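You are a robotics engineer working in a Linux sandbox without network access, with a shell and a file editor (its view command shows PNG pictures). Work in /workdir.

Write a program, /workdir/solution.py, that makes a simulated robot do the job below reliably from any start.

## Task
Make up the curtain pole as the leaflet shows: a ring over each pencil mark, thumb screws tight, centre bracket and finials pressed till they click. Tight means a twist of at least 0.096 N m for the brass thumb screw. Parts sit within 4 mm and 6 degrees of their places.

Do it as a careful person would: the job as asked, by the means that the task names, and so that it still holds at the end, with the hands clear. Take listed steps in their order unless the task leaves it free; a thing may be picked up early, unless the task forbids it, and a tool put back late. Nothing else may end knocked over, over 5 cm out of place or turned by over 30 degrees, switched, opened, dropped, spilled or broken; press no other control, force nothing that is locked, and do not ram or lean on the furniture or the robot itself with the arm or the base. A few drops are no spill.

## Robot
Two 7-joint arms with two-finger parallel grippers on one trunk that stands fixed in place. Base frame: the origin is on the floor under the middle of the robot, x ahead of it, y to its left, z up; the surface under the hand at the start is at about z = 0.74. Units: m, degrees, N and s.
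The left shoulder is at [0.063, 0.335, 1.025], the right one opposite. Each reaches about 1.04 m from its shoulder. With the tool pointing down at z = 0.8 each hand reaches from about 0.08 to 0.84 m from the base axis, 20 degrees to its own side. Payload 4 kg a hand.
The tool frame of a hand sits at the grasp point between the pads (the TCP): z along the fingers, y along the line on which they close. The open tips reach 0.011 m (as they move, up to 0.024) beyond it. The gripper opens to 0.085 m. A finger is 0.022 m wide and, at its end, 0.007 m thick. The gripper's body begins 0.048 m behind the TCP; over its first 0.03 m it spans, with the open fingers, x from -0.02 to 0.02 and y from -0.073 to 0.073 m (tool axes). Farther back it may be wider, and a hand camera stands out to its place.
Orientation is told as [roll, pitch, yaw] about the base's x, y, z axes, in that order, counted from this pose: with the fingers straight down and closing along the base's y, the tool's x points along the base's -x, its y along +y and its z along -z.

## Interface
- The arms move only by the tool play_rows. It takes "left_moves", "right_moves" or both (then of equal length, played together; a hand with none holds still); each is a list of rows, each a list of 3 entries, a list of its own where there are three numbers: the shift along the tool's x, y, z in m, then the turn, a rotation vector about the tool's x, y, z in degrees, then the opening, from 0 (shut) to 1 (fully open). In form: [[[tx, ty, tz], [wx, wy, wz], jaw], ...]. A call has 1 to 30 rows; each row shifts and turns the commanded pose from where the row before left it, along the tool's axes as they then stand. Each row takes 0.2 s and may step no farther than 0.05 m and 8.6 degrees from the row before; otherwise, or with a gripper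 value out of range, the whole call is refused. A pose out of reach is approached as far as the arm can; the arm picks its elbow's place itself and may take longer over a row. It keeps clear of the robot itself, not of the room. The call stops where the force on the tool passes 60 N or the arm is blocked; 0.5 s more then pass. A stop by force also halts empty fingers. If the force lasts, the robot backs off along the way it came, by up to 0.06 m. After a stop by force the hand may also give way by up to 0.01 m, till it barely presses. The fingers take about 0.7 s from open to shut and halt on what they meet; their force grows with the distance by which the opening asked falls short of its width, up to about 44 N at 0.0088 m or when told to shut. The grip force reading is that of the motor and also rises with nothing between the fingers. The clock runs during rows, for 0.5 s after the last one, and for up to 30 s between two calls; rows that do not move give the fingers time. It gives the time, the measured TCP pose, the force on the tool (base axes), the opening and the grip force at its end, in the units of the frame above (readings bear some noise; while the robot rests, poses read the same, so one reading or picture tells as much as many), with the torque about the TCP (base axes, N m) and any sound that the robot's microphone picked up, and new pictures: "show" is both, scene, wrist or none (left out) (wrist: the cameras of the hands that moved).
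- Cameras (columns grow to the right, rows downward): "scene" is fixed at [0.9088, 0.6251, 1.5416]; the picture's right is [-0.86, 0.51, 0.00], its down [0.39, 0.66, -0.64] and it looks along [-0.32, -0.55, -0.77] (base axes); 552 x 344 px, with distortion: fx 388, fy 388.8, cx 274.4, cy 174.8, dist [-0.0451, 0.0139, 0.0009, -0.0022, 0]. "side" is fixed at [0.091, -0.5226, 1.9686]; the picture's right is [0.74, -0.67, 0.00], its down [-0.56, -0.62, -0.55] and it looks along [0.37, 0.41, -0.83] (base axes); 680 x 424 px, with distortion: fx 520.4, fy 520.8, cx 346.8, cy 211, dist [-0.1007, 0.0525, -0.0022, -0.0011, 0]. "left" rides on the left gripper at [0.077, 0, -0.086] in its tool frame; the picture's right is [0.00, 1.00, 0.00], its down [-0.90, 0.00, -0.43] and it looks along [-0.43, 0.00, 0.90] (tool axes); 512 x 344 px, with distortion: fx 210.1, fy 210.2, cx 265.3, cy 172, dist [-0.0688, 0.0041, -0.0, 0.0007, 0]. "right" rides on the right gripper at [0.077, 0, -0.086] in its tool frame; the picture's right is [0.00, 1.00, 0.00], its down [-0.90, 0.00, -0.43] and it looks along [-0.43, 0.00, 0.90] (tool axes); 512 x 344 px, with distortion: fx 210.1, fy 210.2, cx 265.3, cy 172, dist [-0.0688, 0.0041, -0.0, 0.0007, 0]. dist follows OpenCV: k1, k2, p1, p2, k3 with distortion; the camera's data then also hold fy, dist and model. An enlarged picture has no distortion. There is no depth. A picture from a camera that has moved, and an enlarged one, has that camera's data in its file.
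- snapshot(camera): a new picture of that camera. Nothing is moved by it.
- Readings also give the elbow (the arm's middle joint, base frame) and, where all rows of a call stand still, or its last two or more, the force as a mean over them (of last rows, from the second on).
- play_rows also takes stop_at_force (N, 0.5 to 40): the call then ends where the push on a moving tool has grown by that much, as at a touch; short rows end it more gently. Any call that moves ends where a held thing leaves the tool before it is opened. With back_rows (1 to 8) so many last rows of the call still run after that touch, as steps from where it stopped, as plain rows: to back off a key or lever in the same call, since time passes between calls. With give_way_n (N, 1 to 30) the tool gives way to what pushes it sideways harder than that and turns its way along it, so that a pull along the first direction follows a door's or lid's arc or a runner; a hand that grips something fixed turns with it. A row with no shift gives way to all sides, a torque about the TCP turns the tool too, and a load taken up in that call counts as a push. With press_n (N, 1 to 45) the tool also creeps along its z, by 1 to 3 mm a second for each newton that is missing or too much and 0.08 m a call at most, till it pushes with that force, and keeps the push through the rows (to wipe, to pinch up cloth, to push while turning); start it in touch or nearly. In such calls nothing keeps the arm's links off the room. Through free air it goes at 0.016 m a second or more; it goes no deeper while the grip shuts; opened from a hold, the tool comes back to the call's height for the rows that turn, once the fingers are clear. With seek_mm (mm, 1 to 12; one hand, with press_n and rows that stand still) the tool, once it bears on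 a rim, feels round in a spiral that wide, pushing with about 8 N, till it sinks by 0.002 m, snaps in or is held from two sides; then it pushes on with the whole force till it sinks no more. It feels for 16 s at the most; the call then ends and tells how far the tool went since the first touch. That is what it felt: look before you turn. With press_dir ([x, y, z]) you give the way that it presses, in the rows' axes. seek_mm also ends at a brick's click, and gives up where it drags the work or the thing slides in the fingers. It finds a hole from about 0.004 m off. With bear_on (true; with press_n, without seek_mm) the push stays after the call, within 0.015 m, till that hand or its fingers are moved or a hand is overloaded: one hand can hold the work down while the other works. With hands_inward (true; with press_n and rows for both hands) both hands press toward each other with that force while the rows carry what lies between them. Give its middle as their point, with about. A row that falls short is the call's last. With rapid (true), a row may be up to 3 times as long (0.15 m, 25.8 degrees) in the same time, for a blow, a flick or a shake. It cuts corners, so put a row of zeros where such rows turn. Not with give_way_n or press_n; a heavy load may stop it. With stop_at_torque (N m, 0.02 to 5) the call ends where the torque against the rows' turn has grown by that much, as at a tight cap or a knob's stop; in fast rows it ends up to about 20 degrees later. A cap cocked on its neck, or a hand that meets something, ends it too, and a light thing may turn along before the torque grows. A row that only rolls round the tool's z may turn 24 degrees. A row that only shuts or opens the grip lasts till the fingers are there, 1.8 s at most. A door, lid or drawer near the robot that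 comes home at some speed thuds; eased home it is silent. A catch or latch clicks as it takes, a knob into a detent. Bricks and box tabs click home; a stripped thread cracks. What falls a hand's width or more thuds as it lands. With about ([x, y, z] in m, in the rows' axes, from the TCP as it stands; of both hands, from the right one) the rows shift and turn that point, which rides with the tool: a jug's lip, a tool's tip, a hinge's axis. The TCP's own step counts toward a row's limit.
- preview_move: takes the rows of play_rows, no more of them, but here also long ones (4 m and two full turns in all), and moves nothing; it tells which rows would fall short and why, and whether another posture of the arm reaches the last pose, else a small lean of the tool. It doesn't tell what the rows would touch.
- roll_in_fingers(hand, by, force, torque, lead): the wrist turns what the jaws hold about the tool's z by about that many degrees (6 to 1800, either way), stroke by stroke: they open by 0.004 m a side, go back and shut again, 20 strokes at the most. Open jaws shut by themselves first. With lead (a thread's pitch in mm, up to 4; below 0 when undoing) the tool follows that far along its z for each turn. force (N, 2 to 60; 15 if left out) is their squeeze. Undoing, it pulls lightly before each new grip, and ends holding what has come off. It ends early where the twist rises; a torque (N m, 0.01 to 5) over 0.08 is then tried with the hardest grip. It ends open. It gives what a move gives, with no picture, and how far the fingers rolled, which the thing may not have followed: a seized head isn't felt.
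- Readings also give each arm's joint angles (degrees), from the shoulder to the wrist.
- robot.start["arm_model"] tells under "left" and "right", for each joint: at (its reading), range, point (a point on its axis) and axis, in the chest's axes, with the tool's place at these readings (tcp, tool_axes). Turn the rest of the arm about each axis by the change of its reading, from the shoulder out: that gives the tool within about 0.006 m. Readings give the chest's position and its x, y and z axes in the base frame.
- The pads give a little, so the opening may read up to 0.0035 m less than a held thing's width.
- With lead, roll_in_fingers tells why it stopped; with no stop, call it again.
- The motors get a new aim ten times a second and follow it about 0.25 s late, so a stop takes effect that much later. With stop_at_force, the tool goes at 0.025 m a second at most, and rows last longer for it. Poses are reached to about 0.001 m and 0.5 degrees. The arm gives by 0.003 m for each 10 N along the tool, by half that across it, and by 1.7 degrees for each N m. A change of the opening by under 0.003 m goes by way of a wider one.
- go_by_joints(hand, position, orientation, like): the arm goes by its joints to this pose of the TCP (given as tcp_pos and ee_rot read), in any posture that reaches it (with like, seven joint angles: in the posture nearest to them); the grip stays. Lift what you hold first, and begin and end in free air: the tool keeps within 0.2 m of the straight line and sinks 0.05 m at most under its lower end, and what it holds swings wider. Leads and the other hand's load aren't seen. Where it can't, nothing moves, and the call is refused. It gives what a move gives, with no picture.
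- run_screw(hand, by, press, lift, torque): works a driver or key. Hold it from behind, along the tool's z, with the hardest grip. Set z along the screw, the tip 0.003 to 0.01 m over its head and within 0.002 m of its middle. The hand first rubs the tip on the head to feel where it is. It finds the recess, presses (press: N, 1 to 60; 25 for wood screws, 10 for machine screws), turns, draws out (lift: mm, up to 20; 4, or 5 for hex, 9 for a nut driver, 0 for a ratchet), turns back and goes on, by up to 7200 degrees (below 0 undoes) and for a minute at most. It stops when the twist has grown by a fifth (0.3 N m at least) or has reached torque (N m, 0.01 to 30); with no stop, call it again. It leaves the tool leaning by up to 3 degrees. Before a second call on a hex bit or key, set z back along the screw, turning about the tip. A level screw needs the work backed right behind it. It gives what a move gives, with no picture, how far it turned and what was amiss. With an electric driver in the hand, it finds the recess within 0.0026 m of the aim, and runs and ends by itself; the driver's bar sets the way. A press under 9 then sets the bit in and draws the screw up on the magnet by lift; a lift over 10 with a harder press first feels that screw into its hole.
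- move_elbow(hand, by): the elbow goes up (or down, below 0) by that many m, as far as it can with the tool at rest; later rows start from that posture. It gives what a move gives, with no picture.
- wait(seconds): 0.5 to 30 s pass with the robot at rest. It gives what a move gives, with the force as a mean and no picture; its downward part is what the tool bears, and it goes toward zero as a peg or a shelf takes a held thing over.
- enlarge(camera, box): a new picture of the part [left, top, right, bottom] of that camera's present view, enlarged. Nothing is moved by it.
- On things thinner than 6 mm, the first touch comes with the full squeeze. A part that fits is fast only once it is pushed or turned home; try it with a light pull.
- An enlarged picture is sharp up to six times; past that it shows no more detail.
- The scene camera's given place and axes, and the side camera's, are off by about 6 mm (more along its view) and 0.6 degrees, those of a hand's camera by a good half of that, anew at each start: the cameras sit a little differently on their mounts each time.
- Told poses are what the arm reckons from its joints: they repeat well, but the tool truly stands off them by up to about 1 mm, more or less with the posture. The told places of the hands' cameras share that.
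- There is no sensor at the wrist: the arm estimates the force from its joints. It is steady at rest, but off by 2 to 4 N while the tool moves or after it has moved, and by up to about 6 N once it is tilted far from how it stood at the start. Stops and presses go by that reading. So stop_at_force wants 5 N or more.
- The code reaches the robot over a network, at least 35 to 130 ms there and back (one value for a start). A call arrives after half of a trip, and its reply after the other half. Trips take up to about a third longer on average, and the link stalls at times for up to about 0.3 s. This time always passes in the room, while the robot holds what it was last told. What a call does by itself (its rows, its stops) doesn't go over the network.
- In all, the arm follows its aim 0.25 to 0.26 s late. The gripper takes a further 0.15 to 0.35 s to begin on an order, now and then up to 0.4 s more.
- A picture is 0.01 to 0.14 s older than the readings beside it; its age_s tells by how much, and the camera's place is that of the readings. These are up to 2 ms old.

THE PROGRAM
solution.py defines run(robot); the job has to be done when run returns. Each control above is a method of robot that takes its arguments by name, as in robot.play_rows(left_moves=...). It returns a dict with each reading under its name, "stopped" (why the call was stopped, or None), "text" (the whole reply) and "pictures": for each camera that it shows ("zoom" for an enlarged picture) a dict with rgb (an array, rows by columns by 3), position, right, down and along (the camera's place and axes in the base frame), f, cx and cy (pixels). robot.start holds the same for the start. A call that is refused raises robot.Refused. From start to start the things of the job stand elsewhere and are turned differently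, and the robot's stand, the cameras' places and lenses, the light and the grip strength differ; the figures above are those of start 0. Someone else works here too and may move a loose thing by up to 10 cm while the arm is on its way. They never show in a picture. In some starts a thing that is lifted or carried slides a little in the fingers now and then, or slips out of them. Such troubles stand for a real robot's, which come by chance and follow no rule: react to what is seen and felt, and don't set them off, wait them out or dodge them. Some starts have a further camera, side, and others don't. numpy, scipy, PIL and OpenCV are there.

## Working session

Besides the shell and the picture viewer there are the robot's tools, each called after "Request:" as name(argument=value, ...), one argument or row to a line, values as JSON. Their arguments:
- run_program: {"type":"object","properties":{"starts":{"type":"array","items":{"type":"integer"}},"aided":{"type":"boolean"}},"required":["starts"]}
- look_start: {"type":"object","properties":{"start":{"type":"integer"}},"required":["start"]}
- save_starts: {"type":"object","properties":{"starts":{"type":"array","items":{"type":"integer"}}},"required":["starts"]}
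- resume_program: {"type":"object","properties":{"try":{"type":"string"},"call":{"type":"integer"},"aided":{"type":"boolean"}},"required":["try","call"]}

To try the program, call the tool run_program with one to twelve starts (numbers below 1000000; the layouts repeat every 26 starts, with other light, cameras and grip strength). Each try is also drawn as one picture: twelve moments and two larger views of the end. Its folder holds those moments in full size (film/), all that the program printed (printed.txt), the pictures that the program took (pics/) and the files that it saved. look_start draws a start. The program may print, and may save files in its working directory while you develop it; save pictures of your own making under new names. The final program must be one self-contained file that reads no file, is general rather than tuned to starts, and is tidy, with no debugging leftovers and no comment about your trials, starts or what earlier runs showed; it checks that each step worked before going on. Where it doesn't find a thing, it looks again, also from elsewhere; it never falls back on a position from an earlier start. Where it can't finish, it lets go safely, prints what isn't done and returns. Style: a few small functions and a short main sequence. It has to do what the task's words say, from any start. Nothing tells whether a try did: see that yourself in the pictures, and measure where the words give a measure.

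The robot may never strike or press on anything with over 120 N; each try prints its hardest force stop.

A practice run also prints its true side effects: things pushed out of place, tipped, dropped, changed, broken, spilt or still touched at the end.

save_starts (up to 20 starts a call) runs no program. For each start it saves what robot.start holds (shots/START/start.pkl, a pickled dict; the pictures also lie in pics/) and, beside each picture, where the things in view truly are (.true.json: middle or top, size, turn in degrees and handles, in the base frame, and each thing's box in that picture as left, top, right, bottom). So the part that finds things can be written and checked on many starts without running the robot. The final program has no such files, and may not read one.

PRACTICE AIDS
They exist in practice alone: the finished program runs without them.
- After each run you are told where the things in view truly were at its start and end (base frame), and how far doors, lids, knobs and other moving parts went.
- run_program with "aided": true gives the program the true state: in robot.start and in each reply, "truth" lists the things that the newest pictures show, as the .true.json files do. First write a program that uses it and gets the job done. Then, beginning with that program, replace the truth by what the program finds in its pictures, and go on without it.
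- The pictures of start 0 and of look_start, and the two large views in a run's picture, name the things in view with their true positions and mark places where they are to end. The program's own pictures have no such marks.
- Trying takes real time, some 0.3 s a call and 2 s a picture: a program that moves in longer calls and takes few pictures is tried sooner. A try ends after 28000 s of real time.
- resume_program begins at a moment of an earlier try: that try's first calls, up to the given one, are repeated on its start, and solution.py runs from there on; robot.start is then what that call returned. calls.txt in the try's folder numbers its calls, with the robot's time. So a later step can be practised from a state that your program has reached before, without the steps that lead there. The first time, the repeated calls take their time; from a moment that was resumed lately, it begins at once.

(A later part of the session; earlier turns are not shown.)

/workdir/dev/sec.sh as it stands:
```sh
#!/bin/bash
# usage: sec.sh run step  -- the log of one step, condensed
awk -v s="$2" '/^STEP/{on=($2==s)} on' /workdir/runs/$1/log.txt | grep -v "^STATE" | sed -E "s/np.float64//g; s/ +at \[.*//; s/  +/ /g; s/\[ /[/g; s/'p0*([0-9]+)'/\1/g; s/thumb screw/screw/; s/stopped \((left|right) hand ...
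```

```bash
cd /workdir/dev; cat h_hold.py; cat k_main.py m_full.py
```

```text
# ---------------------------------------------------------------- planning how to take and bring parts

class Grip:
    """A tool pose in a part's frame: the tips reach `beyond` the point, which lies `aside` of the pads' middle."""

    def __init__(self, point, heading, lean, width, beyond, aside=0.0):
        self.pose = pose(point) @ leaning(heading, lean) @ shift(-aside, 0, beyond - tip_reach(width))
        self.width, self.wide, self.eased = width, min(width + 0.014, FULL_GAP), width + 0.008

    def coming(self, T):
        """Tool poses and openings for taking the part from T and lifting it."""
        tool = T @ self.pose
        return [tool @ shift(z=-0.07), tool, shift(z=0.06) @ tool], [self.wide, self.width]

    def bringing(self, path, S):
        """Tool poses and openings for taking the part, turned by S, along a path from above, and leaving it there."""
        tools = [T @ S @ self.pose for T in path]
        return [shift(z=0.04) @ tools[0]] + tools + [tools[-1] @ shift(z=-0.06)], [self.width] * len(path) + [self.eased]


def turns(axis, step):
    return [turn(axis, a) for a in range(0, 360, step)]


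# Grips in order of preference; the later ones also suit a part that lies on its side or stands on its head.
CENTRE.grips = ([Grip((0, 0, 0.068), 0, lean, 0.072, 0.016) for lean in (32, 42, 20, 52, 62, 5)]
                + [Grip((0, 0, 0.068), 0, lean, 0.072, 0.005) for lean in (60, 122)])
POLE.grips = [Grip((0, 0.09, 0), -90, lean, 0.016, beyond)
              for lean, beyond in ((30, 0.008), (15, 0.008), (0, 0.008), (15, 0.003), (0, 0.0055))]
SCREW.grips = ([Grip((0, 0, 0.0115), 0, lean, 0.02, 0.0, -0.011) for lean in (45, 55, 35)]
               + [Grip((0, 0, 0.0115), 0, 0, 0.02, 0.0), Grip((0, 0, 0.0145), 0, 55, 0.02, 0.002),
                  Grip((0, 0, 0.0085), 0, -120, 0.02, 0.003)])
RING.grips = ([Grip((0, 0, 0), 0, lean, 0.005, -0.0145) for lean in (55, 65)]
              + [Grip((0, 0, 0), 0, lean, 0.005, beyond, aside) for lean, beyond, aside in
                 ((42, -0.0125, 0.012), (30, -0.0085, 0.02), (18, -0.006, 0.023))])
END.grips = ([Grip((0, 0, 0.031), 0, lean, 0.014, 0.010) for lean in (62, 70, 55)]
             + [Grip((0, 0, 0.06), 0, lean, 0.014, 0.012) for lean in (5, 25, 40)]
             + [Grip((0, 0, 0.031), heading, 62, 0.014, 0.005) for heading in (0, 90)]
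             + [Grip((0, 0, 0.066), 90, lean, 0.0274, 0.009) for lean in (20, 40)])
FINIAL.grips = ([Grip((0, 0, 0.0335), 0, lean, 0.0325, 0.013) for lean in (-35, -45, 68, 55, -25, 30, 5)]
                + [Grip((0, 0, 0.0335), 0, lean, 0.0325, 0.007) for lean in (-50, 55)])
CENTRE.turns = END.turns = RING.turns = turns(Z, 180)
SCREW.turns = FINIAL.turns = turns(Z, 15)
POLE.turns = turns(Y, 10)

Way = collections.namedtuple("Way", "cost arm grip path there here thing", defaults=(None,) * 6)
NO_WAY = Way(np.inf)


def cheapest(ways):
    return min(ways, key=lambda way: way.cost, default=NO_WAY)


def easiest(arm, moves, obstacles):
    """The least cost among these moves (each its tool poses and openings), and which move has it."""
    rough = np.array([strain_at(arm.side, tools[-2]) if tools[0][2, 2] < -0.15 else np.inf for tools, _ in moves])
    best = (np.inf, 0)
    for k in np.argsort(rough):
        if rough[k] >= best[0]:
            break
        best = min(best, (arm.cost(*moves[k], obstacles), k))
    return best


def ways_to_bring(thing, path, arms):
    """The grips with which one of the arms can take the thing along the path."""
    kind, obstacles, ways = thing.kind, arms[0].cell.obstacles([thing]), []
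    for arm, (rank, grip) in itertools.product(arms, enumerate(kind.grips)):
        cost, k = easiest(arm, [grip.bringing(path, S) for S in kind.turns], obstacles)
        if np.isfinite(cost):
            ways.append(Way(cost + 0.4 * rank, arm, grip, path, kind.turns[k]))
    return sorted(ways, key=lambda way: way.cost)


def way_from(thing, T, ways):
    """The cheapest of these ways whose grip also suits taking the thing from T."""
    best = NO_WAY
    for way in ways:
        if way.cost < best.cost:
            moves = [way.grip.coming(T @ S) for S in thing.kind.turns]
            cost, k = easiest(way.arm, moves, way.arm.cell.obstacles([thing]))
            best = cheapest([best, way._replace(cost=way.cost + cost, here=thing.kind.turns[k], thing=thing)])
    return best


def free_spots(cell, others):
    """A few points on the table, between the two arms, with the most room around them."""
    grid = [(x, y) for x in np.arange(0.54, 0.8, 0.02) for y in np.arange(-0.36, 0.37, 0.02) if cell.on_table(x, y)]
    room = [gaps_to(others, np.array([[x, y, TABLE + 0.01, 0]])).min() for x, y in grid]
    merit = [min(r, 0.075) - 0.08 * abs(y) - 0.1 * abs(x - 0.64) for r, (x, y) in zip(room, grid)]
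    spots = []
    for k in np.argsort(merit)[::-1]:
        if room[k] > 0.03 and all(np.hypot(*np.subtract(grid[k], spot)) > 0.09 for spot in spots):
            spots.append(grid[k])
    return spots[:5]


def resting_places(cell, thing):
    """For each way in which the thing can rest, the poses in which it may be set down for a new grip."""
    kind, others = thing.kind, boxes_of([t for t in cell.things if t is not thing])
    slots = [T for holder in cell.loose({RING: RACK, POLE: CRADLE}.get(kind)) for T in slots_of(holder)]
    slots = [T for T in slots if all(np.linalg.norm(apply(T, kind.middle) - t.middle) > 0.02 for t in cell.loose(kind))]
    if slots:
        return [slots]
    spots = free_spots(cell, others)
    places = [[standing(x, y, TABLE, yaw) @ rest @ shift(*-kind.middle) for x, y in spots for yaw in yaws(kind, rest, 30)]
              for rest in kind.rests]
    return [[T for T in poses if gaps_to(others, moved_balls(T, kind.balls)).min() > 0.01
             and all(cell.on_table(x, y) for x, y, _ in apply(T, kind.corners))] for poses in places]


def way_by_relay(thing, ways, places, relays):
    """The first leg of a way on which the thing is set down and taken anew, up to so many times."""
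    arms, best, onward = list(ways[0].arm.cell.arms.values()), NO_WAY, []
    for poses in places:
        seconds = sorted([(way_from(thing, T, ways).cost, k) for k, T in enumerate(poses)])
        for rank, (cost, k) in enumerate(seconds[:12]):
            if cost + 3 < best.cost:
                firsts = [w._replace(cost=w.cost + cost) for w in ways_to_bring(thing, [poses[k]], arms)]
                best = cheapest([best, way_from(thing, thing.pose, firsts)])
                onward += [firsts] * (rank < 2 and len(firsts) > 0)
    if best is NO_WAY and relays > 1:
        for firsts in onward:
            best = way_by_relay(thing, firsts, places, relays - 1)
            if best is not NO_WAY:
                break
    return best


def plan(cell, kind, path, arms):
    """How to begin bringing a loose part of this kind along the path: straight there, or first to a resting place."""
    things = cell.loose(kind)
    ways = ways_to_bring(things[0], path, arms) if things else []
    best = cheapest(way_from(thing, thing.pose, ways) for thing in things)
    if best.cost > 40 and ways:
        relays = (way_by_relay(thing, ways, resting_places(cell, thing), 3) for thing in things)
        relay = next((way for way in relays if way is not NO_WAY), NO_WAY)
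        best = cheapest([best, relay._replace(cost=relay.cost + 20)])
    if np.isinf(best.cost):
        raise Trouble(f"no {kind.name} that can be brought to its place")
    return best


# ---------------------------------------------------------------- taking, carrying and leaving parts

def holds(arm):
    return max(0.0015, arm.grip.width - 0.0045) < arm.gap < arm.grip.width + 0.003


def check_grip(arm):
    expect(holds(arm), f"the {arm.side} hand does not hold the part")


def close_on(arm, thing, grip, hold):
    """Come to a thing from 7 cm off, steering by the camera, and shut the fingers with the tool at `hold` on it."""
    arm.open_to(max(grip.wide, 0.05))
    expect(see_standing(arm, thing, 0.012), f"the {thing.kind.name} is not where it was")
    arm.open_to(grip.wide)
    arm.go(thing.pose @ hold @ shift(z=-0.05), thing.pose @ hold)
    expect(see_standing(arm, thing, 0.004), f"the {thing.kind.name} is not between the fingers")
    arm.settle(thing.pose @ hold)
    arm.open_to(0)
    arm.grip = grip
    check_grip(arm)
    see_standing(arm, thing, 0.002)


def take(way):
    arm, thing = way.arm, way.thing
    arm.other.park()
    arm.travel(*way.grip.coming(thing.pose @ way.here)[0])
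    close_on(arm, thing, way.grip, way.here @ way.grip.pose)
    thing.pose = thing.pose @ way.here @ inv(way.there)
    thing.ride(arm)
    arm.go(shift(z=0.06) @ arm.aim, speed=0.08)
    check_grip(arm)


def check_load(arm):
    check_grip(arm)
    expect(see_load(arm), f"the {arm.load.kind.name} has shifted in the fingers")


def let_go(arm, carrier, local):
    thing = arm.load
    arm.open_to(arm.grip.eased)
    thing.carrier, thing.local = carrier, local
    arm.go(arm.pose @ shift(z=-0.06))


def set_down(arm, T):
    check_grip(arm)
    see_load(arm)
    arm.go(shift(z=0.008) @ T @ inv(arm.load.local))
    arm.move(shift(z=-0.001) @ T @ inv(arm.load.local), speed=0.015, stop_at_force=6)
    let_go(arm, None, T)


def carry(way):
    take(way)
    lane = way.grip.bringing(way.path, way.there)[0]
    way.arm.travel(*lane)
    way.arm.lane = lane[:-1]


def put_away(arm):
    """Set the load down wherever that can be done with the present grip."""
    thing, grip = arm.load, copy.copy(arm.grip)
    grip.pose = inv(thing.local)
    for poses in resting_places(arm.cell, thing):
        poses = [T @ S for T in poses for S in thing.kind.turns]
        moves = [grip.bringing([T], UPRIGHT) for T in poses]
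        cost, k = easiest(arm, moves, arm.cell.obstacles())
        if np.isfinite(cost):
            arm.other.park()
            arm.travel(*moves[k][0])
            return set_down(arm, poses[k])
    raise Trouble(f"nowhere to set the {thing.kind.name} down")


def back_off(arm):
    """Take a hand out of the work: with a load, by the way it came; without, straight back."""
    arm.aim = arm.pose
    if arm.load and not holds(arm):
        arm.cell.things.remove(arm.load)
    if not arm.load:
        if arm.opening < arm.gap - 0.002 or arm.opening == 0:
            arm.open_to(arm.gap + 0.01)
        arm.move(arm.pose @ shift(z=-0.05), speed=0.05, stop_at_force=15)
    elif arm.lane:
        legs = [min(apart(arm.pose, T)[0] for T in along_path(leg, 0.002)) for leg in zip(arm.lane, arm.lane[1:])]
        offset = np.argmin(np.round(legs, 3))
        arm.move(*arm.lane[offset::-1], speed=0.05, stop_at_force=15)
    arm.lane = []


def recover(cell):
    """After a trouble: free both hands, see anew where everything is, and set down what is still held."""
    for arm in sorted(cell.arms.values(), key=lambda arm: arm.load is None):
        back_off(arm)
    if cell.batten:
        survey(cell, overview_pictures(cell))
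    for arm in cell.arms.values():
        if arm.load:
            put_away(arm)


def fetch(cell, kind, path, arms=None):
    """Bring a loose part of this kind to above the start of its path on the batten; gives the arm that holds it."""
    for _ in range(5):
        places = [cell.batten.pose @ T for T in path]
        way = plan(cell, kind, places, arms or list(cell.arms.values()))
        carry(way)
        if way.path is places:
            return way.arm
        set_down(way.arm, way.path[0])
    raise Trouble(f"no good grip on the {kind.name}")


def tool_for(arm, local):
    """The tool pose that puts the load at this pose on the batten."""
    return arm.cell.batten.pose @ local @ inv(arm.load.local)


def on_batten(cell, thing):
    return inv(cell.batten.pose) @ thing.pose


def line_up(arm, local):
    """Look at the load and the batten, from above and from nearby, and hold the load exactly at this pose."""
    for move in (arm.go, arm.settle):
        check_load(arm)
        expect(see_batten(arm, local[1, 3]) or move == arm.settle, "the batten is not where it was")
        move(tool_for(arm, local))


# ---------------------------------------------------------------- the job

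def clear_hands(cell):
    for arm in cell.arms.values():
        arm.park()


def leaflet():
    """The steps of the job in their order: what each is called, and how it is done."""
    sides = list(zip(("left", "right"), ENDS))
    return ([("finding the parts", get_ready), ("making room", make_room), ("centre bracket", fit_centre_bracket)]
            + [(f"{side} half pole", fit_pole, end) for side, end in sides]
            + [(f"{side} thumb screw", fit_screw, end) for side, end in sides]
            + [(f"{side} ring {k + 1}", hang_ring, end, mark) for side, end in sides for k, mark in enumerate(MARKS)]
            + [(f"{side} end bracket", fit_end_bracket, end) for side, end in sides]
            + [(f"{side} finial", fit_finial, end) for side, end in sides]
            + [("clearing the hands", clear_hands)])
def attempt(cell, name, step, *arguments):
    for tries in range(3):
        try:
            if tries: recover(cell)
            step(cell, *arguments)
            return True
        except Trouble as trouble:
            log('TROUBLE', name, trouble, [f'{f.name}:{f.lineno}' for f in traceback.extract_tb(trouble.__traceback__)[1:-1]]); builtins.print('TROUBLE', name, trouble)
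            save_state(cell, f'trouble{Dev.calls}')
    return False
_plan=plan
def plan(cell,kind,path,arms):
    w=_plan(cell,kind,path,arms); log('  PLAN',kind.name,w.arm.side,'grip',kind.grips.index(w.grip),round(w.cost,1),'direct' if w.path is path else 'RELAY'); return w
@guarded
def run(robot):
    cell=load_state(robot,STATE) if 'STATE' in globals() else Cell(robot)
    if getattr(cell,'troubled',0): recover(cell)
    for k,(name,*step) in enumerate(leaflet()):
        if k<getattr(cell,'step',0): continue
        log('STEP',k,name); cell.step=k; cell.troubled=0; save_state(cell,f'{k}'); cell.troubled=1
        if not attempt(cell,name,*step): builtins.print('NOT DONE',name); return
        tr(cell,'')
```

```bash
cd /workdir/dev; cat i_steps.py; cat z_dev.py
```

```text
# ---------------------------------------------------------------- places on the batten (end is 1 or -1, along its y)

POLE_START, POLE_END, SLEEVE_MIDDLE, SHOE_STOP = 0.002, 0.204, 0.02, 0.1945
DROOP = 2.3          # degrees by which a half pole hangs in the centre bracket until its end bracket carries it
THREAD = 6 * 360     # degrees from a thumb screw's first touch to its seat
FLUTES = 24
HANGING = POLE_RADIUS + RING_WIRE - RING_RADIUS


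def facing(end):
    return turn(Z, 90 - 90 * end)


def sleeve(end):
    """The frame about which a half pole tilts; y points to the pole's tip."""
    return facing(end) @ shift(0, SLEEVE_MIDDLE, POLE_AXIS)


def pole_place(end, droop=0.0):
    return sleeve(end) @ turn(X, -droop) @ shift(y=POLE_START - SLEEVE_MIDDLE)


def screw_place(end):
    return shift(0, SLEEVE_MIDDLE * end, POLE_AXIS + POLE_RADIUS)


def bracket_place(end):
    return shift(0, SHOE_STOP * end, PLATE_TOP)


def finial_place(end):
    return facing(end) @ shift(0, POLE_END, POLE_AXIS) @ turn(X, -90)


def on_pole(pole, y):
    """The point of a seated pole's axis at this place along the batten."""
    start, along = pole.local[:3, 3], pole.local[:3, 1]
    return start + along * (y - start[1]) / along[1]


def arm_at(cell, end):
    return cell.arms["left" if end > 0 else "right"]


def seated_at(cell, kind, end):
    return next((t for t in cell.seated(kind) if apply(t.local, kind.middle)[1] * end > 0), None)


def see_pole(arms, end, droop_spread):
    cell = arms[0].cell
    pole = seated_at(cell, POLE, end)
    pictures = [arm.look(apply(pole.pose, box((0, 130, 0), (16, 180, 16)))) for arm in arms]
    return refit(pictures, pole, (0.4, 2, 0.4, droop_spread, 0, 1), 0.004, cell.batten.pose @ sleeve(end))


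def check_place(arm, thing, local, spread=(1.5, 3, 1.5, 1, 1, 1)):
    """Look at a part that has been left on the batten; it must be within 3 mm and 4 degrees of this place."""
    see_batten(arm, apply(local, thing.kind.middle)[1])
    seen = see(arm, thing, spread, 0.004, thing.pose @ pose(thing.kind.middle))
    distance, degrees = apart(thing.local @ pose(thing.kind.middle), local @ pose(thing.kind.middle))
    log('    PLACE', thing.kind.name, seen, round(distance * 1000, 1), round(degrees, 1))
    expect(seen and distance < 0.003 and degrees < 4, f"the {thing.kind.name} is not in its place")


def slide_in(arm, start, home, direction):
    """Slide the load from one pose on the batten to another, a little past it, and see that it got there."""
    for _ in range(3):
        line_up(arm, start)
        arm.move(tool_for(arm, pose(0.003 * direction) @ home), speed=0.025, stop_at_force=8)
        see_batten(arm, home[1, 3], reach=0.012)
        see_load(arm)
        if (home[:3, 3] - on_batten(arm.cell, arm.load)[:3, 3]) @ direction < 0.003:
            return
        arm.go(tool_for(arm, start), speed=0.04)
    raise Trouble(f"the {arm.load.kind.name} does not go in")


def press_till_click(arm, direction, forces):
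    """Press along a direction (batten axes), harder each time, until a click has been heard."""
    cell = arm.cell
    direction = cell.batten.pose[:3, :3] @ direction
    for newtons in forces:
        if not cell.clicked:
            arm.press(direction, newtons, rows=8)
    arm.press(direction, 1, rows=8)
    return cell.clicked


def push_with_tips(arm, point, direction):
    """Push on a point of the work (batten frame) with shut fingers until it clicks."""
    cell = arm.cell
    toward = cell.batten.pose @ pose(point, Rotation.align_vectors(direction, -Z)[0].as_matrix())
    tips = [toward @ Grip((0, 0, 0), heading, lean, 0, 0, -0.009 * (lean > 0)).pose
            for lean in (0, 20, 35, 50) for heading in range(0, 360, 30)]
    back = cell.batten.pose[:3, :3] @ -direction
    moves = [([pose(0.03 * back) @ T, pose(0.008 * back) @ T, pose(0.007 * back) @ T], [0, 0]) for T in tips]
    cost, k = easiest(arm, moves, cell.obstacles())
    expect(np.isfinite(cost), "no room to press")
    arm.open_to(0)
    arm.travel(*moves[k][0])
    arm.go(moves[k][0][-1])
    press_till_click(arm, direction, (15, 28, 40))
    arm.go(moves[k][0][0])


# ---------------------------------------------------------------- the leaflet's steps

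def make_room(cell):
    """Parts that the growing work would hem in are first moved to where the hands can get at them."""
    work = Thing(WORK, np.eye(4))
    work.carrier = cell.batten
    for thing in cell.loose(SCREW) + cell.loose(END) + cell.loose(FINIAL):
        ways = [Way(0.4 * rank, arm, grip) for arm in cell.arms.values() for rank, grip in enumerate(thing.kind.grips)]
        cell.things.append(work)
        later, places = way_from(thing, thing.pose, ways).cost, resting_places(cell, thing)
        cell.things.remove(work)
        if later > way_from(thing, thing.pose, ways).cost + 12:
            way = way_by_relay(thing, ways, places, 1)
            if way is not NO_WAY:
                carry(way)
                set_down(way.arm, way.path[0])


def fit_centre_bracket(cell):
    home = shift(z=PLATE_TOP)
    if not cell.seated(CENTRE):
        start = shift(z=0.022) @ home
        arm = fetch(cell, CENTRE, [start, home])
        cell.clicked = False
        slide_in(arm, start, shift(z=0.003) @ home, -Z)
        press_till_click(arm, -Z, (12, 20))
        let_go(arm, cell.batten, home)
        check_place(arm, cell.seated(CENTRE)[0], home)
    if not cell.clicked:
        push_with_tips(arm_at(cell, cell.batten.pose[1, 3]), (0, 0, BLOCK_TOP), -Z)
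    expect(cell.clicked, "the centre bracket has not clicked")
    cell.seated(CENTRE)[0].local = home


def fit_pole(cell, end):
    home = pole_place(end)
    start = home @ shift(y=0.042)
    arm = fetch(cell, POLE, [start, home])
    slide_in(arm, start, home, -end * Y)
    let_go(arm, cell.batten, pole_place(end, DROOP))
    see_batten(arm, 0.1 * end)
    expect(see_pole([arm], end, 0.3), "the half pole is not in its place")


def start_screw(cell, end):
    """Stand a thumb screw in its hole and give it the first part of a turn."""
    resting = shift(z=0.006) @ screw_place(end)
    start = shift(z=0.009) @ resting
    arm = fetch(cell, SCREW, [start, resting, resting @ turn(Z, -20), resting @ turn(Z, -40)])
    for _ in range(3):
        line_up(arm, start)
        arm.move(tool_for(arm, shift(z=-0.005) @ resting), speed=0.01, stop_at_force=5)
        height = on_batten(cell, arm.load)[2, 3] - resting[2, 3]
        log('    screw rests at', height * 1000)
        if height < 0.0014:
            break
        arm.go(tool_for(arm, start))
    arm.move(*[tool_for(arm, shift(z=height - 0.002) @ resting @ turn(Z, -a)) for a in range(0, 41, 8)])
    let_go(arm, cell.batten, resting)
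    return THREAD - 40


def flute_phase(picture, screw):
    """Where the flutes of a screw's knob stand, as an angle in which a whole turn is one flute."""
    a = np.linspace(0, 2 * np.pi, 240, endpoint=False)
    rim = np.stack([np.c_[r * np.cos(a), r * np.sin(a), np.full(len(a), 0.0217)] for r in (0.0085, 0.009, 0.0095)])
    uv = picture.pixels(apply(picture.view @ screw.pose, rim))
    level = np.log(picture.colours(uv).sum(2) + 10)
    level -= ndimage.uniform_filter1d(level, len(a) // FLUTES, mode="wrap")
    return np.degrees(np.angle(np.sum(level * ~picture.under(picture.blind, uv) * np.exp(1j * FLUTES * a))))


def swings(cell, end, heading, grip, degrees):
    """Tool poses that turn a seated screw clockwise, about this heading of the hand."""
    steps = np.linspace(degrees / 2, -degrees / 2, int(degrees / 8.4) + 2)
    return [cell.batten.pose @ screw_place(end) @ turn(Z, heading + a) @ grip.pose for a in steps]


def stroke(arm, tools):
    """Grip the knob, turn it through these tool poses, let go and swing back."""
    arm.opening = 0.0
    arm.play([[[0, 0, 0], [0, 0, 0], 0.0]])
    arm.move(*tools[1:], spin=45)
    arm.opening = 0.028
    arm.play([[[0, 0, 0], [0, 0, 0], arm.opening / FULL_GAP]] + arm.rows(tools[-2::-1], 0.1, 45))
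    arm.aim = tools[0]


def see_knob(arm, screw):
    """Follow the batten, which shifts a little under the strokes, by the knob between the fingers."""
    picture = arm.look(apply(screw.pose, (0, 0, 0.018)), 0.02)
    local = screw.local
    expect(refit([picture], screw, (5, 5, 0.1, 0.1, 0.1, 0), 0.007), "the thumb screw is not in its hole")
    drift, phase = screw.pose @ inv(local) @ inv(arm.cell.batten.pose), flute_phase(picture, screw)
    arm.cell.batten.pose, screw.local = drift @ arm.cell.batten.pose, local
    return phase


def tighten_screw(cell, end, left):
    """Turn a started screw with long strokes while so many degrees are left, then with short ones until the pads,
    at their hardest grip, slip on the knob: that takes about twice the twist that counts as tight."""
    screw = seated_at(cell, SCREW, end)
    choices = [(arm, heading, grip) for arm in cell.arms.values() for heading in range(-60, 61, 15) for grip in SCREW.grips[:3]]
    moves = [swings(cell, end, heading, grip, 80)[::2] for _, heading, grip in choices]
    obstacles = cell.obstacles([screw])
    costs = [c[0].cost([m[0] @ shift(z=-0.06)] + m, [0.028] * len(m), obstacles) for c, m in zip(choices, moves)]
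    expect(np.isfinite(min(costs)), "no room to turn the thumb screw")
    arm, heading, grip = choices[np.argmin(costs)]
    tools = moves[np.argmin(costs)]
    arm.other.park()
    arm.travel(tools[0] @ shift(z=-0.06), *tools)
    arm.open_to(0.034)
    see_batten(arm, 0)
    see_knob(arm, screw)
    arm.go(swings(cell, end, heading, grip, 80)[0])
    for count in range(int(left - 100) // 80):
        if count % 4 == 0:
            see_knob(arm, screw)
            arm.settle(swings(cell, end, heading, grip, 80)[0])
        stroke(arm, swings(cell, end, heading, grip, 80))
        left -= 80
        screw.local = shift(z=left / THREAD * 0.006) @ screw_place(end)
    screw.local, slips, step = screw_place(end), 0, 1.5 * 360 / FLUTES
    arm.go(*swings(cell, end, heading + 25, grip, 30), swings(cell, end, heading, grip, step)[0])
    phase = see_knob(arm, screw)
    for _ in range(30):
        arm.settle(swings(cell, end, heading, grip, step)[0])
        stroke(arm, swings(cell, end, heading, grip, step))
        before, phase = phase, see_knob(arm, screw)
        slips = slips + 1 if abs((phase - before + 180) % 360 - 180) < 70 else 0
        log('    flute', round((phase - before) % 360), slips); tr(cell, 'screw')
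        if slips == 2:
            break
    arm.go(arm.aim @ shift(z=-0.06))
    expect(slips == 2, "the thumb screw does not get tight")


def fit_screw(cell, end):
    tighten_screw(cell, end, 0 if seated_at(cell, SCREW, end) else start_screw(cell, end))


def hang_ring(cell, end, mark):
    pole = seated_at(cell, POLE, end)

    def around(y, drop=0.0):
        return pose(on_pole(pole, y * end) + drop * Z)

    arm = fetch(cell, RING, [around(0.24), around(mark), around(mark, HANGING + 0.0006)])
    ring = arm.load
    check_load(arm)
    expect(see_batten(arm, 0.17 * end), "the batten is not where it was")
    arm.go(tool_for(arm, around(0.24)), tool_for(arm, around(mark)), speed=0.08)
    see_batten(arm, mark * end)
    see_pole([arm], end, 0.2)
    arm.settle(tool_for(arm, around(mark, HANGING + 0.002)))
    arm.move(tool_for(arm, around(mark, HANGING - 0.001)), speed=0.02)
    let_go(arm, cell.batten, around(mark, HANGING))
    check_place(arm, ring, around(mark, HANGING), (2, 3, 1, 3, 0, 5))


def hand_boxes(T, gap):
    """The room that a hand takes, roughly."""
    return [(T @ shift(x, 0, z), size) for x, z, size in (
        (0, 0.005, (0.03, gap + 0.03, 0.045)), (0, -0.05, (0.042, 0.6 * gap + 0.085, 0.07)),
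        (0, -0.2, (0.088, 0.088, 0.24)), (0.07, -0.135, (0.07, 0.09, 0.125)))]


def level_pole(arm, end, beside):
    """Take the drooping pole between two rings and hold it level, clear of the other hand's pose `beside`."""
    cell, pole = arm.cell, seated_at(arm.cell, POLE, end)
    point = np.array([0, (MARKS[0] + MARKS[1]) / 2 - POLE_START, 0])
    obstacles = cell.obstacles([pole], hand_boxes(beside, 0.014))
    holds = [pose(point) @ turn(Y, -roll * end) @ Grip((0, 0, 0), -90, -skew, 0.016, 0.008).pose
             for skew in (15, 0, 30) for roll in (70, 55, 40)]
    moves = [([pole.pose @ hold @ shift(z=-0.06), pole.pose @ hold], [0.03]) for hold in holds]
    cost, k = easiest(arm, moves, obstacles)
    expect(np.isfinite(cost), "no room to lift the half pole")
    arm.open_to(0.03)
    arm.travel(*moves[k][0])
    expect(see_pole([arm, arm.other], end, 0.5), "the half pole is not in its place")
    arm.go(pole.pose @ holds[k])
    arm.open_to(0)
    in_hand = inv(arm.pose) @ pole.pose
    pole.pose = arm.pose @ shift(y=-apply(in_hand, point)[1]) @ in_hand
    for _ in range(3):
        pivot, in_hand = cell.batten.pose @ sleeve(end), inv(arm.pose) @ pole.pose
        lift = pose(R=Rotation.align_vectors(Y, (inv(pivot) @ pole.pose)[:3, 1])[0].as_matrix())
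        arm.settle(pivot @ lift @ inv(pivot) @ arm.pose)
        pole.pose = arm.pose @ in_hand
        see_pole([arm, arm.other], end, 1)
        if np.linalg.norm(on_pole(pole, POLE_END * end) - (0, POLE_END * end, POLE_AXIS)) < 0.001:
            break


def fit_end_bracket(cell, end):
    home = bracket_place(end)
    outside = shift(y=0.04 * end) @ home
    start = shift(z=0.004) @ outside
    arm = fetch(cell, END, [shift(y=0.016 * end) @ start, start, outside, home], [arm_at(cell, end)])
    bracket = arm.load
    check_load(arm)
    expect(see_batten(arm, 0.17 * end), "the batten is not where it was")
    level_pole(arm.other, end, tool_for(arm, home))
    arm.go(tool_for(arm, shift(y=0.016 * end) @ start))
    for tries_left in (2, 1, 0):
        line_up(arm, start)
        arm.move(tool_for(arm, shift(z=-0.004) @ outside), speed=0.008, stop_at_force=6)
        sunk = on_batten(cell, bracket)[2, 3] - PLATE_TOP - 0.0005
        arm.move(tool_for(arm, shift(0, -0.003 * end, sunk) @ home), speed=0.02, stop_at_force=10)
        see_batten(arm, 0.17 * end, reach=0.012)
        if on_batten(cell, bracket)[1, 3] * end < SHOE_STOP + 0.003:
            break
        arm.go(tool_for(arm, outside), tool_for(arm, start), speed=0.04)
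        expect(tries_left, "the end bracket does not go into its shoe")
    arm.other.open_to(0.03)
    arm.other.go(arm.other.pose @ shift(z=-0.06))
    seated_at(cell, POLE, end).local = pole_place(end, 0.3)
    let_go(arm, cell.batten, home)
    check_place(arm, bracket, home)


def brace(arm, end):
    """Hold the work by an end bracket's post, against a push from the other end."""
    bracket = seated_at(arm.cell, END, end)
    choices = [(grip, S) for grip in END.grips[:3] for S in END.turns]
    moves = [(grip.coming(bracket.pose @ S)[0][:2], [grip.wide]) for grip, S in choices]
    cost, k = easiest(arm, moves, arm.cell.obstacles([bracket]))
    expect(np.isfinite(cost), "no room to hold the work")
    grip, S = choices[k]
    arm.travel(*moves[k][0])
    arm.open_to(0.05)
    expect(see_batten(arm, 0.17 * end, reach=0.012), "the batten is not where it was")
    arm.open_to(grip.wide)
    arm.go(bracket.pose @ S @ grip.pose @ shift(z=-0.05), bracket.pose @ S @ grip.pose)
    arm.open_to(0)


def fit_finial(cell, end):
    home, arm = finial_place(end), arm_at(cell, end)
    start = home @ shift(z=0.022)
    fetch(cell, FINIAL, [start, home], [arm])
    finial = arm.load
    brace(arm.other, -end)
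    cell.clicked = False
    save_state(cell, f'braced{end}')
    line_up(arm, start); where(cell, finial)
    scene(cell, f'f0{end}', finial.pose[:3, 3], 0.1)
    arm.move(tool_for(arm, home), speed=0.015, stop_at_force=8); where(cell, finial); tr(cell, 'finial', 'pole')
    for n in (10, 15, 20, 25):
        if not cell.clicked:
            arm.press(-end * cell.batten.pose[:3, 1], n, rows=8); where(cell, finial); tr(cell, 'finial', 'pole')
    arm.press(-end * cell.batten.pose[:3, 1], 1, rows=8)
    let_go(arm, cell.batten, home)
    scene(cell, f'f1{end}', finial.pose[:3, 3], 0.1)
    if not cell.clicked:
        push_with_tips(arm, apply(home, (0, 0, 0.05)), -end * Y)
    arm.other.open_to(0.028)
    arm.other.go(arm.other.pose @ shift(z=-0.06))
    check_place(arm, finial, home)
# ---- development aids
import pickle, sys, time, traceback, base64, zlib, builtins
np.set_printoptions(precision=4, suppress=True, linewidth=190)
LOG = open('log.txt', 'w', buffering=1)
def log(*a): builtins.print(*a, file=LOG)
class Dev: torque = False; quiet = False; calls = 0; pics = 0; tag = ''; cell = None; t0 = time.time()
_call = Cell.call
def _logged(self, control, **k):
    Dev.cell = self
    try: r = _call(self, control, **k); Dev.calls += 1
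    except self.robot.Refused as e:
        log('  REFUSED', control, k.get('hand'), np.round(k.get('position', 0), 3), np.round(k.get('orientation', 0)), np.round(k.get('like', 0)), 'from', self.reply.get(str(k.get('hand')) + '_joint angles'), e); raise
    if control not in ('enlarge', 'snapshot'):
        h = k.get('hand') or ('left' if 'left_moves' in k else 'right')
        extra = {a: b for a, b in r.items() if a not in KNOWN and 'allow' not in a and 'mean' not in a and 'still' not in a}
        opts = {a: np.round(b, 2).tolist() if not isinstance(b, (bool, str)) else b for a, b in k.items() if 'moves' not in a and a not in ('hand', 'position', 'orientation', 'like')}
        c = lambda v: str(v).replace(',', '')
        opts.pop('press_dir', 0)
        log(f"  #{Dev.calls} {r.get('time_s')} {control[:2]} {h[0]}{len(k.get(h + '_moves', []))} {opts or ''}", c(r.get(h + '_tcp_pos')), c(r.get(h + '_ee_rot')), 'F', c(r.get(h + '_mean force', r.get(h + '_wrist_force'))), 'M' + c(r.get(h + '_ft_torque')) if Dev.torque else '', 'g', r.get(h + '_finger_gap'), r.get(h + '_grip_force'),
            np.round(r.get(h + '_joint angles')).astype(int).tolist() if control[:2] == 'go' else '', r['stopped'] or '', extra or '')
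    return r
Cell.call = _logged
KNOWN = {'stopped', 'text', 'time_s', 'pictures', 'truth', 'chest position', 'chest axes'} | {f'{h}_{n}' for h in ('left', 'right') for n in ('tcp_pos', 'ee_rot', 'wrist_force', 'ft_torque', 'finger_gap', 'grip_force', 'joint angles', 'elbow')}
_pinit = Picture.__init__
def _pic(self, data, arm):
    _pinit(self, data, arm); Dev.pics += 1
    self.name = f'p{Dev.calls + 0:04d}'
    things = [(t.kind.name, t.pose, 'hand' if isinstance(t.carrier, Arm) else 'batten' if t.carrier else None) for t in arm.cell.things]
    d = dict(data, side=arm.side, gap=arm.gap, camera=arm.camera, things=things, T=arm.pose, q=arm.read('joint angles'), other_q=arm.other.read('joint angles'), other_T=arm.other.pose, bounds=dict(table=arm.cell.table, front=arm.cell.front, left=arm.cell.left, right=arm.cell.right), truth=arm.cell.reply.get('truth'))
    d['rgb'] = cv2.imencode('.png', data['rgb'])[1]
    pickle.dump(d, open(self.name + '.pkl', 'wb'))
Picture.__init__ = _pic
_fit = fit
FITS = []
def fit(pictures, thing, spread, reach, frame=None):
    r = _fit(pictures, thing, spread, reach, frame)
    F = thing.pose if frame is None else frame
    D = inv(F) @ r[0] @ inv(thing.pose) @ F
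    if not Dev.quiet:
        log(f"    fit {thing.kind.name} {[p.name for p in pictures][:2]} d={np.round(D[:3, 3] * 1000, 2)} r={np.round(rotvec(D), 2)} q={r[1]:.2f} n={r[2]} at {r[0][:3, 3]}")
        FITS.append(([p.name for p in pictures], thing.kind.name, thing.pose, r[0]))
    return r
def scene(cell, name, P=None, size=0.15, cam='scene'):
    lens = cell.robot.start['pictures'].get(cam) or START_LENS[cam]
    c = np.array([lens['right'], lens['down'], lens['along']]) @ (np.array(P) - lens['position']); u = np.array([lens['cx'], lens['cy']]) + lens['f'] * c[:2] / c[2]; w = size / c[2] * lens['f'] / 2
    H, W = lens['rgb'].shape[:2]
    r = cell.call('enlarge', camera=cam, box=[int(max(0, u[0] - 1.6 * w)), int(max(0, u[1] - w)), int(min(W, u[0] + 1.6 * w)), int(min(H, u[1] + w))])
    cv2.imwrite(name + '.png', r['pictures']['zoom']['rgb'][..., ::-1])
def truth(cell, *names):
    r = cell.call('snapshot', camera='side'); t = r.get('truth') or []
    log('TRUTH', [(x['name'], x['centre'], x['yaw'], x['tilt']) for x in t if any(n in x['name'] for n in names)])
def save_state(cell, name):
    ix = {id(t): i for i, t in enumerate(cell.things)}
    st = dict(things=[(t.kind.name, t.local, t.carrier.side if isinstance(t.carrier, Arm) else ix.get(id(t.carrier))) for t in cell.things],
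              arms={s: {k: (v if k != 'grip' or v is None else v.__dict__) for k, v in a.__dict__.items() if k != 'cell'} for s, a in cell.arms.items()},
              cell={k: v for k, v in cell.__dict__.items() if k not in ('robot', 'reply', 'arms', 'things', 'batten')}, calls=Dev.calls,
              lens={c: {k: (v if k != 'rgb' else np.zeros(v.shape[:2] + (0,))) for k, v in p.items()} for c, p in cell.robot.start['pictures'].items()})
    pickle.dump(st, open(f'state_{name}.pkl', 'wb')); log('STATE', name, 'call', Dev.calls, 'time', cell.reply['time_s'], 'real', round(time.time() - Dev.t0))
def load_state(robot, text):
    st = pickle.loads(zlib.decompress(base64.b64decode(text)))
    robot.start['pictures'] = st['lens']
    cell = Cell(robot); K = {v.name: v for v in globals().values() if isinstance(v, Kind)}
    cell.things = [Thing(K[n], T) for n, T, c in st['things']]
    for t, (n, T, c) in zip(cell.things, st['things']): t.carrier = cell.arms[c] if isinstance(c, str) else None if c is None else cell.things[c]
    cell.batten = next((t for t in cell.things if t.kind is BATTEN), None)
    for s, a in st['arms'].items(): cell.arms[s].__dict__.update(a)
    for a in cell.arms.values():
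        if a.grip: d = a.grip; a.grip = Grip((0, 0, 0), 0, 0, 0, 0); a.grip.__dict__.update(d)
    cell.__dict__.update(st['cell']); Dev.calls = st['calls']
    return cell
def guarded(body):
    def run(robot):
        try: body(robot)
        except Exception: log(traceback.format_exc()); builtins.print(traceback.format_exc()[-200:])
        pickle.dump(FITS, open('fits.pkl', 'wb')); log('END real', round(time.time() - Dev.t0), 'calls', Dev.calls, 'pics', Dev.pics)
    return run
KINDS={'oak batten':BATTEN,'centre bracket':CENTRE,'end bracket':END,'half pole':POLE,'brass thumb screw':SCREW,'brass ball finial':FINIAL,'brass curtain ring':RING}
def from_truth(tt):
    things=[]
    for t in tt:
        k=KINDS.get(t['name']); x,y,z=t['centre']
        if k is None: continue
        if k is BATTEN: T=standing(x,y,TABLE,(t['yaw']+180)%180-90)
        elif k is POLE: T=standing(x,y,TABLE+IN_CRADLE,(t['yaw']+90)%180-90)
        elif k is RING: T=standing(x,y,TABLE+IN_RACK,(t['yaw']+180)%180-90)
        elif k is SCREW and t['tilt']>150: T=standing(x,y,TABLE+0.022)@turn(X,180)
        else: T=standing(x,y,TABLE,t['yaw']+90)
        things.append(Thing(k,T))
    poles=sorted([t for t in things if t.kind is POLE],key=lambda t:t.pose[0,3]); rings=[t for t in things if t.kind is RING]
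    if len(poles)==2:
        T=poles[0].pose.copy(); T[:3,3]=(poles[0].pose[:3,3]+poles[1].pose[:3,3])/2; T[2,3]=TABLE; things.append(Thing(CRADLE,T))
        poles[0].pose=poles[0].pose@shift(y=-0.108); poles[1].pose=poles[1].pose@turn(Z,180)@shift(y=-0.108)
    if len(rings)==6:
        T=rings[0].pose.copy(); T[:3,3]=np.mean([r.pose[:3,3] for r in rings],0); T[2,3]=TABLE; things.append(Thing(RACK,T))
    return things
def aided_things(cell):
    tt=[]
    for cam in ('scene','side','left','right'):
        if cam in cell.robot.start['pictures']:
            for t in cell.call('snapshot',camera=cam).get('truth') or []:
                if not any(o['name']==t['name'] and o['centre']==t['centre'] for o in tt): tt.append(t)
    cell.things=from_truth(tt); cell.batten=next(t for t in cell.things if t.kind is BATTEN)
    ys=[t.pose[1,3] for t in cell.things]; cell.left=max(0.42,max(ys)+0.04); cell.right=min(-0.54,min(ys)-0.04)
    log([t.kind.name for t in cell.things])
def where(cell,thing):
    T=inv(cell.batten.pose)@thing.pose; log('    AT',thing.kind.name,np.round(T[:3,3]*1000,1),'y',np.round(T[:3,1],3),'z',np.round(T[:3,2],3))
def tr(cell,*names,cam='scene'):
    if 'truth' not in cell.robot.start: return
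    t=cell.call('snapshot',camera=cam).get('truth')
    if not t: return
    b=[x for x in t if 'batten' in x['name']][0]; B=standing(*b['centre'][:2],TABLE,(b['yaw']+180)%180-90)
    log('      TRUE batten',b['centre'],b['yaw'],[(x['name'][-6:],np.round(apply(inv(B),x['centre'])*1000,1).tolist(),round((x['yaw']-b['yaw']+90)%180-90,1),x['tilt']) for x in t if any(n in x['name'] for n in names) and x['centre'][2]>0.79],cell.clicked)
```

```bash
cd /workdir/dev; ./sec.sh 029_start134 3 | head -90
```

```text
STEP 3 left half pole
 PLAN half pole left grip 1 0.7 direct
 #112 221.5 go l0 [0.6229 0.087 0.8472] [-0.1 14.9 62.8] F [0.4 1.2 -0.7] g 0.0808 0.2 [1, 58, -36, 60, 17, 69, 88] 
 #113 222.9 pl l1 [0.623 0.087 0.8472] [-0.1 14.9 62.3] F [0.55 0.95 -0.98] g 0.0508 0.2 
 fit half pole [114] d=[0.13 0.02 -0. ] r=[0. -0. -0.28] q=0.78 n=137
 #115 224.3 pl l1 [0.623 0.087 0.8472] [-0.1 14.9 62.3] F [0.55 0.97 -1.02] g 0.0295 0.1 
 #116 225.7 pl l4 [0.6142 0.0713 0.7797] [-0.1 14.9 62.3] F [-0.8 0.9 -0.1] g 0.0295 0.1 
 fit half pole [117] d=[-0.24 0.39 -0.01] r=[0. -0. 0.5] q=0.60 n=154
 #118 227.3 pl l1 [0.6143 0.0715 0.7799] [-0.1 14.9 62.3] F [-0.6 0.49 -0.8] g 0.0155 42.9 
 fit half pole [119] d=[0.18 -0.22 -0.01] r=[0. -0. 0.18] q=0.84 n=91
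 #120 228.8 pl l4 [0.6141 0.0709 0.8399] [-0.1 14.9 62.3] F [0.1 0.9 -0.4] g 0.0155 42.5 
 #121 231.0 go l0 [0.7687 0.1884 0.9899] [-10.2 14.7 88.4] F [-0.4 -0.5 -1.2] g 0.0155 42.4 [2, 56, -12, 31, -3, 82, 82] 
 #122 232.4 go l0 [0.7896 0.1891 0.8856] [-10.2 14.7 88.9] F [-1.3 0.5 -0.1] g 0.0155 43.1 [-1, 63, -22, 37, 7, 70, 80] 
 fit half pole [123] d=[0.88 -0.45 -0.34] r=[0.05 0.62 0.08] q=0.81 n=132
 fit half pole [123] d=[1.91 -0.45 -1.31] r=[0.26 -0.08 0.17] q=0.90 n=136
 fit batten [124] d=[-0.68 0.03 -0. ] r=[0. 0. 0.06] q=1.00 n=246
 #125 233.8 pl l2 [0.7879 0.1898 0.844] [-10.2 14.7 88.4] F [-0.1 0.7 -0.6] g 0.0155 42.9 
 fit half pole [126] d=[0.26 -0.21 -0.09] r=[-0.05 0.15 0.26] q=0.93 n=130
 fit half pole [126] d=[0.44 -0.24 -0.34] r=[0.01 -0.13 0.32] q=0.92 n=131
 fit batten [127] d=[-0.01 -0.04 -0.13] r=[-0. 0. 0.02] q=1.00 n=326
 #128 235.0 pl l1 [0.7872 0.1906 0.8438] [-10.2 14.7 88.4] F [-0.7 0.3 -0.1] g 0.0155 42.8 
 #129 237.7 pl l10 {'stop_at_force': 8} [0.7885 0.1467 0.8419] [-10.2 14.3 88.5] F [-0.2 4.6 -2.0] g 0.0155 43.1 
 fit batten [130] d=[-1.06 -12.33 -0. ] r=[-0. 0. -0.01] q=1.00 n=259
 fit half pole [131] d=[-0.1 -0.03 0.39] r=[0. -0.35 -0.01] q=0.91 n=76
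 fit half pole [131] d=[-0.4 -0.09 1.19] r=[0.06 -1.93 -0.07] q=0.94 n=77
 #132 239.7 pl l5 [0.7863 0.1774 0.8434] [-10.2 14.7 88.4] F [-0.2 -0.2 0.0] g 0.0155 42.8 
 fit half pole [133] d=[0.2 -0.29 0.03] r=[0.02 0.03 0.05] q=0.90 n=132
 fit half pole [133] d=[0.37 -0.29 -0.04] r=[0.11 -0.24 0.08] q=0.90 n=132
 fit batten [134] d=[-0.42 -0.22 0.02] r=[0. 0. -0.] q=1.00 n=326
 #135 240.9 pl l1 [0.786 0.1771 0.8439] [-10.2 14.7 88.4] F [-0.4 0.2 -0.5] g 0.0155 42.8 
 fit half pole [136] d=[0.02 -0.07 0.15] r=[-0.04 -0.06 0.19] q=0.94 n=130
 fit half pole [136] d=[-0.19 -0.14 1.04] r=[-0.01 0.5 0.26] q=0.92 n=130
 fit batten [137] d=[0.12 0.11 -0.04] r=[0. 0. 0.01] q=1.00 n=325
 #138 242.0 pl l1 [0.7855 0.1785 0.8423] [-9.8 15.1 89.0] F [0.5 0.1 -0.7] g 0.0155 42.9 
 #139 242.8 pl l1 [0.786 0.1781 0.8449] [-9.9 15.1 89.0] F [0.4 -0.5 -0.5] g 0.0155 42.5 
 #140 243.6 pl l1 [0.7858 0.177 0.844] [-10.2 14.7 88.9] F [0.8 -0.4 -0.3] g 0.0155 42.7 
 #141 244.5 pl l1 [0.7855 0.1787 0.8434] [-10.6 15.1 88.3] F [0.9 0.0 -0.6] g 0.0155 42.8 
 #142 247.2 pl l10 {'stop_at_force': 8} [0.7867 0.1341 0.842] [-9.9 14.3 88.7] F [-1.5 3.0 -3.6] g 0.0155 42.6 
 fit batten [143] d=[-1.8 -12.7 -0.04] r=[-0. 0. 0.09] q=1.00 n=260
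 fit half pole [144] d=[-0.09 0. 0.34] r=[-0.02 -0.27 0.06] q=0.95 n=76
 fit half pole [144] d=[-0.31 -0.04 1.22] r=[0.01 -0.97 0.04] q=0.95 n=77
 #145 249.2 pl l5 [0.7841 0.1649 0.8443] [-10.1 15.1 88.7] F [0.5 0.6 -0.7] g 0.0155 42.7 
 fit half pole [146] d=[-0.3 -0.1 0.21] r=[0. -0.16 0.03] q=0.93 n=132
 fit half pole [146] d=[-0.78 -0.14 1.6 ] r=[0.05 0.96 0.07] q=0.95 n=130
 fit batten [147] d=[-0.52 0.34 0.01] r=[0. 0. 0.] q=1.00 n=323
 #148 250.3 pl l1 [0.7838 0.1652 0.8438] [-10.1 15.1 88.7] F [0.6 0.8 -0.5] g 0.0155 43.0 
 fit half pole [149] d=[0.49 -0.11 0.17] r=[0.01 0.23 0. ] q=0.94 n=133
 fit half pole [149] d=[0.1 -0.14 1.62] r=[0.07 1.29 0.04] q=0.94 n=131
 fit batten [150] d=[-0.07 0.03 0.03] r=[0. 0. -0.] q=1.00 n=324
 #151 251.5 pl l1 [0.783 0.1657 0.8444] [-10.1 15.1 89.3] F [0.3 0.1 -1.2] g 0.0155 42.4 
 #152 253.9 pl l9 {'stop_at_force': 8} [0.7843 0.1213 0.8423] [-10.0 14.7 89.5] F [1.3 1.3 -3.2] g 0.0155 42.6 
 fit batten [153] d=[-0.56 -0.03 -0.03] r=[-0. 0. 0.02] q=0.67 n=224
 fit half pole [154] d=[-0.08 -0.01 0.31] r=[0. -0.22 -0.01] q=0.96 n=56
 fit half pole [154] d=[-0.24 -0.02 0.86] r=[0.02 -1.2 -0.03] q=0.98 n=56
 #155 255.4 pl l1 [0.7847 0.1203 0.8442] [-10.1 15.4 88.9] F [0.58 1.01 -1.28] g 0.0244 0.1 
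 #156 256.6 pl l3 [0.7737 0.1359 0.8997] [-10.0 15.4 89.0] F [-0.7 -0.1 -0.5] g 0.0244 0.0 
 fit batten [157] d=[-0.52 -1.13 -0.03] r=[0. 0. -0.01] q=0.55 n=276
 fit half pole [158] d=[0.08 0. 0.01] r=[-0. 0. -0.01] q=0.39 n=142
TROUBLE left half pole the half pole is not in its place ['fit_pole:1545']
 #159 259.6 pl l6 {'stop_at_force': 15} [0.7658 0.1489 0.9478] [-10.1 15.4 88.9] F [0.0 0.0 -0.4] g 0.0244 0.0 
 #160 262.2 pl r6 {'stop_at_force': 15} [0.5811 -0.3789 1.0863] [0.1 22.2 180.0] F [0.3 -1.7 1.0] g 0.0853 0.0 
 #161 263.4 go r0 [0.5997 -0.3798 1.0398] [0.1 22.0 180.0] F [-1.2 -0.8 0.6] g 0.0853 0.0 [-37, 24, -44, 90, 22, 52, -12] 
 #162 270.4 go l0 [0.6003 -0.0198 1.0304] [0.0 24.7 179.9] F [0.2 -0.6 -0.5] g 0.0244 0.0 [41, 33, 1, 68, 17, 60, -46] 
 #164 272.2 go l0 [0.6001 0.12 1.0303] [0.1 24.7 179.9] F [0.8 0.1 -1.0] g 0.0244 0.1 [27, 23, 0, 86, 14, 50, -34] 
 #166 274.3 go l0 [0.5996 0.2598 1.0303] [0.1 24.7 179.9] F [0.8 0.3 -0.5] g 0.0244 0.1 [9, 17, -1, 94, 6, 44, -13] 
 #168 276.5 go l0 [0.6005 0.4003 1.0304] [0.1 24.7 179.9] F [0.0 0.2 -0.7] g 0.0244 0.0 [-11, 17, -2, 94, -5, 44, 13] 
 #170 277.8 go l0 [0.6003 0.3797 1.0399] [0.1 22.1 179.9] F [-0.5 0.7 -0.3] g 0.0244 0.1 [-8, 18, -2, 90, -3, 50, 8] 
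 #171 280.8 go r0 [0.6003 -0.0998 1.0298] [0.0 24.9 179.9] F [0.5 0.3 -0.8] g 0.0853 0.2 [4, 30, -40, 83, 40, 58, -55] 
 #173 282.9 go r0 [0.5999 -0.2403 1.0299] [-0.2 25.0 179.9] F [-1.0 1.4 0.4] g 0.0853 0.1 [-20, 24, -47, 93, 34, 50, -38] 
 #175 285.0 go r0 [0.6001 -0.3806 1.0305] [-0.2 25.0 179.8] F [-0.4 -0.6 -0.4] g 0.0853 0.1 [-42, 24, -50, 94, 26, 47, -16] 
 #177 286.9 go r0 [0.5998 -0.5205 1.0294] [-0.2 25.0 179.8] F [-0.6 0.7 -1.1] g 0.0853 0.1 [-58, 31, -54, 87, 24, 50, 3] 
 fit batten [163, 172] d=[0.55 0.63 -0.03] r=[-0. 0. -0.26] q=0.81 n=286
 batten 0.87 [0.792 -0.001 0.758]
 fit ring rack [169, 167] d=[0.19 0.86 0.02] r=[0. -0. -0.78] q=0.84 n=290
 ring rack 0.87 [0.602 0.332 0.756]
 fit ring [167, 165] d=[-0.92 0.46 0.01] r=[0. -0. 1.29] q=0.63 n=190
 fit ring [167, 169] d=[-1.36 0.36 0. ] r=[-0. 0. 1.19] q=0.62 n=202
 fit ring [167, 169] d=[-1.04 0.22 -0.02] r=[0. 0. 1.79] q=0.70 n=149
 fit ring [169, 167] d=[-0.29 -0.2 -0.02] r=[0. 0. 1.33] q=0.60 n=154
 fit ring [169, 167] d=[0.03 -0.26 -0.01] r=[-0. 0. -0.27] q=0.64 n=200
 fit ring [169, 167] d=[0.58 -0.74 -0.01] r=[-0. 0. -2.36] q=0.70 n=220
 slots [0.53, 0.47, 0.49, 0.56, 0.58, 0.48]
 fit pole cradle [165, 163] d=[-0.78 -1.79 0.02] r=[0. 0. 0.06] q=0.55 n=303
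 pole cradle 0.74 [0.643 0.068 0.752]
 fit half pole [165, 163] d=[0.88 -0.47 -0. ] r=[-0. 0. -1.5] q=0.04 n=230
 fit half pole [163, 165] d=[0.52 2.62 -0.04] r=[-0. 0. -1.47] q=0.99 n=240
 slots [0.04, 0.67]
 fit screw block [169, 167] d=[-0.45 -0.08 -0. ] r=[0. -0. -0.21] q=0.85 n=147
 screw block 0.94 [0.674 0.43 0.749]
 fit end bracket [172, 163] d=[-0.48 -0.83 -0.01] r=[0. -0. -2.52] q=0.96 n=90
```

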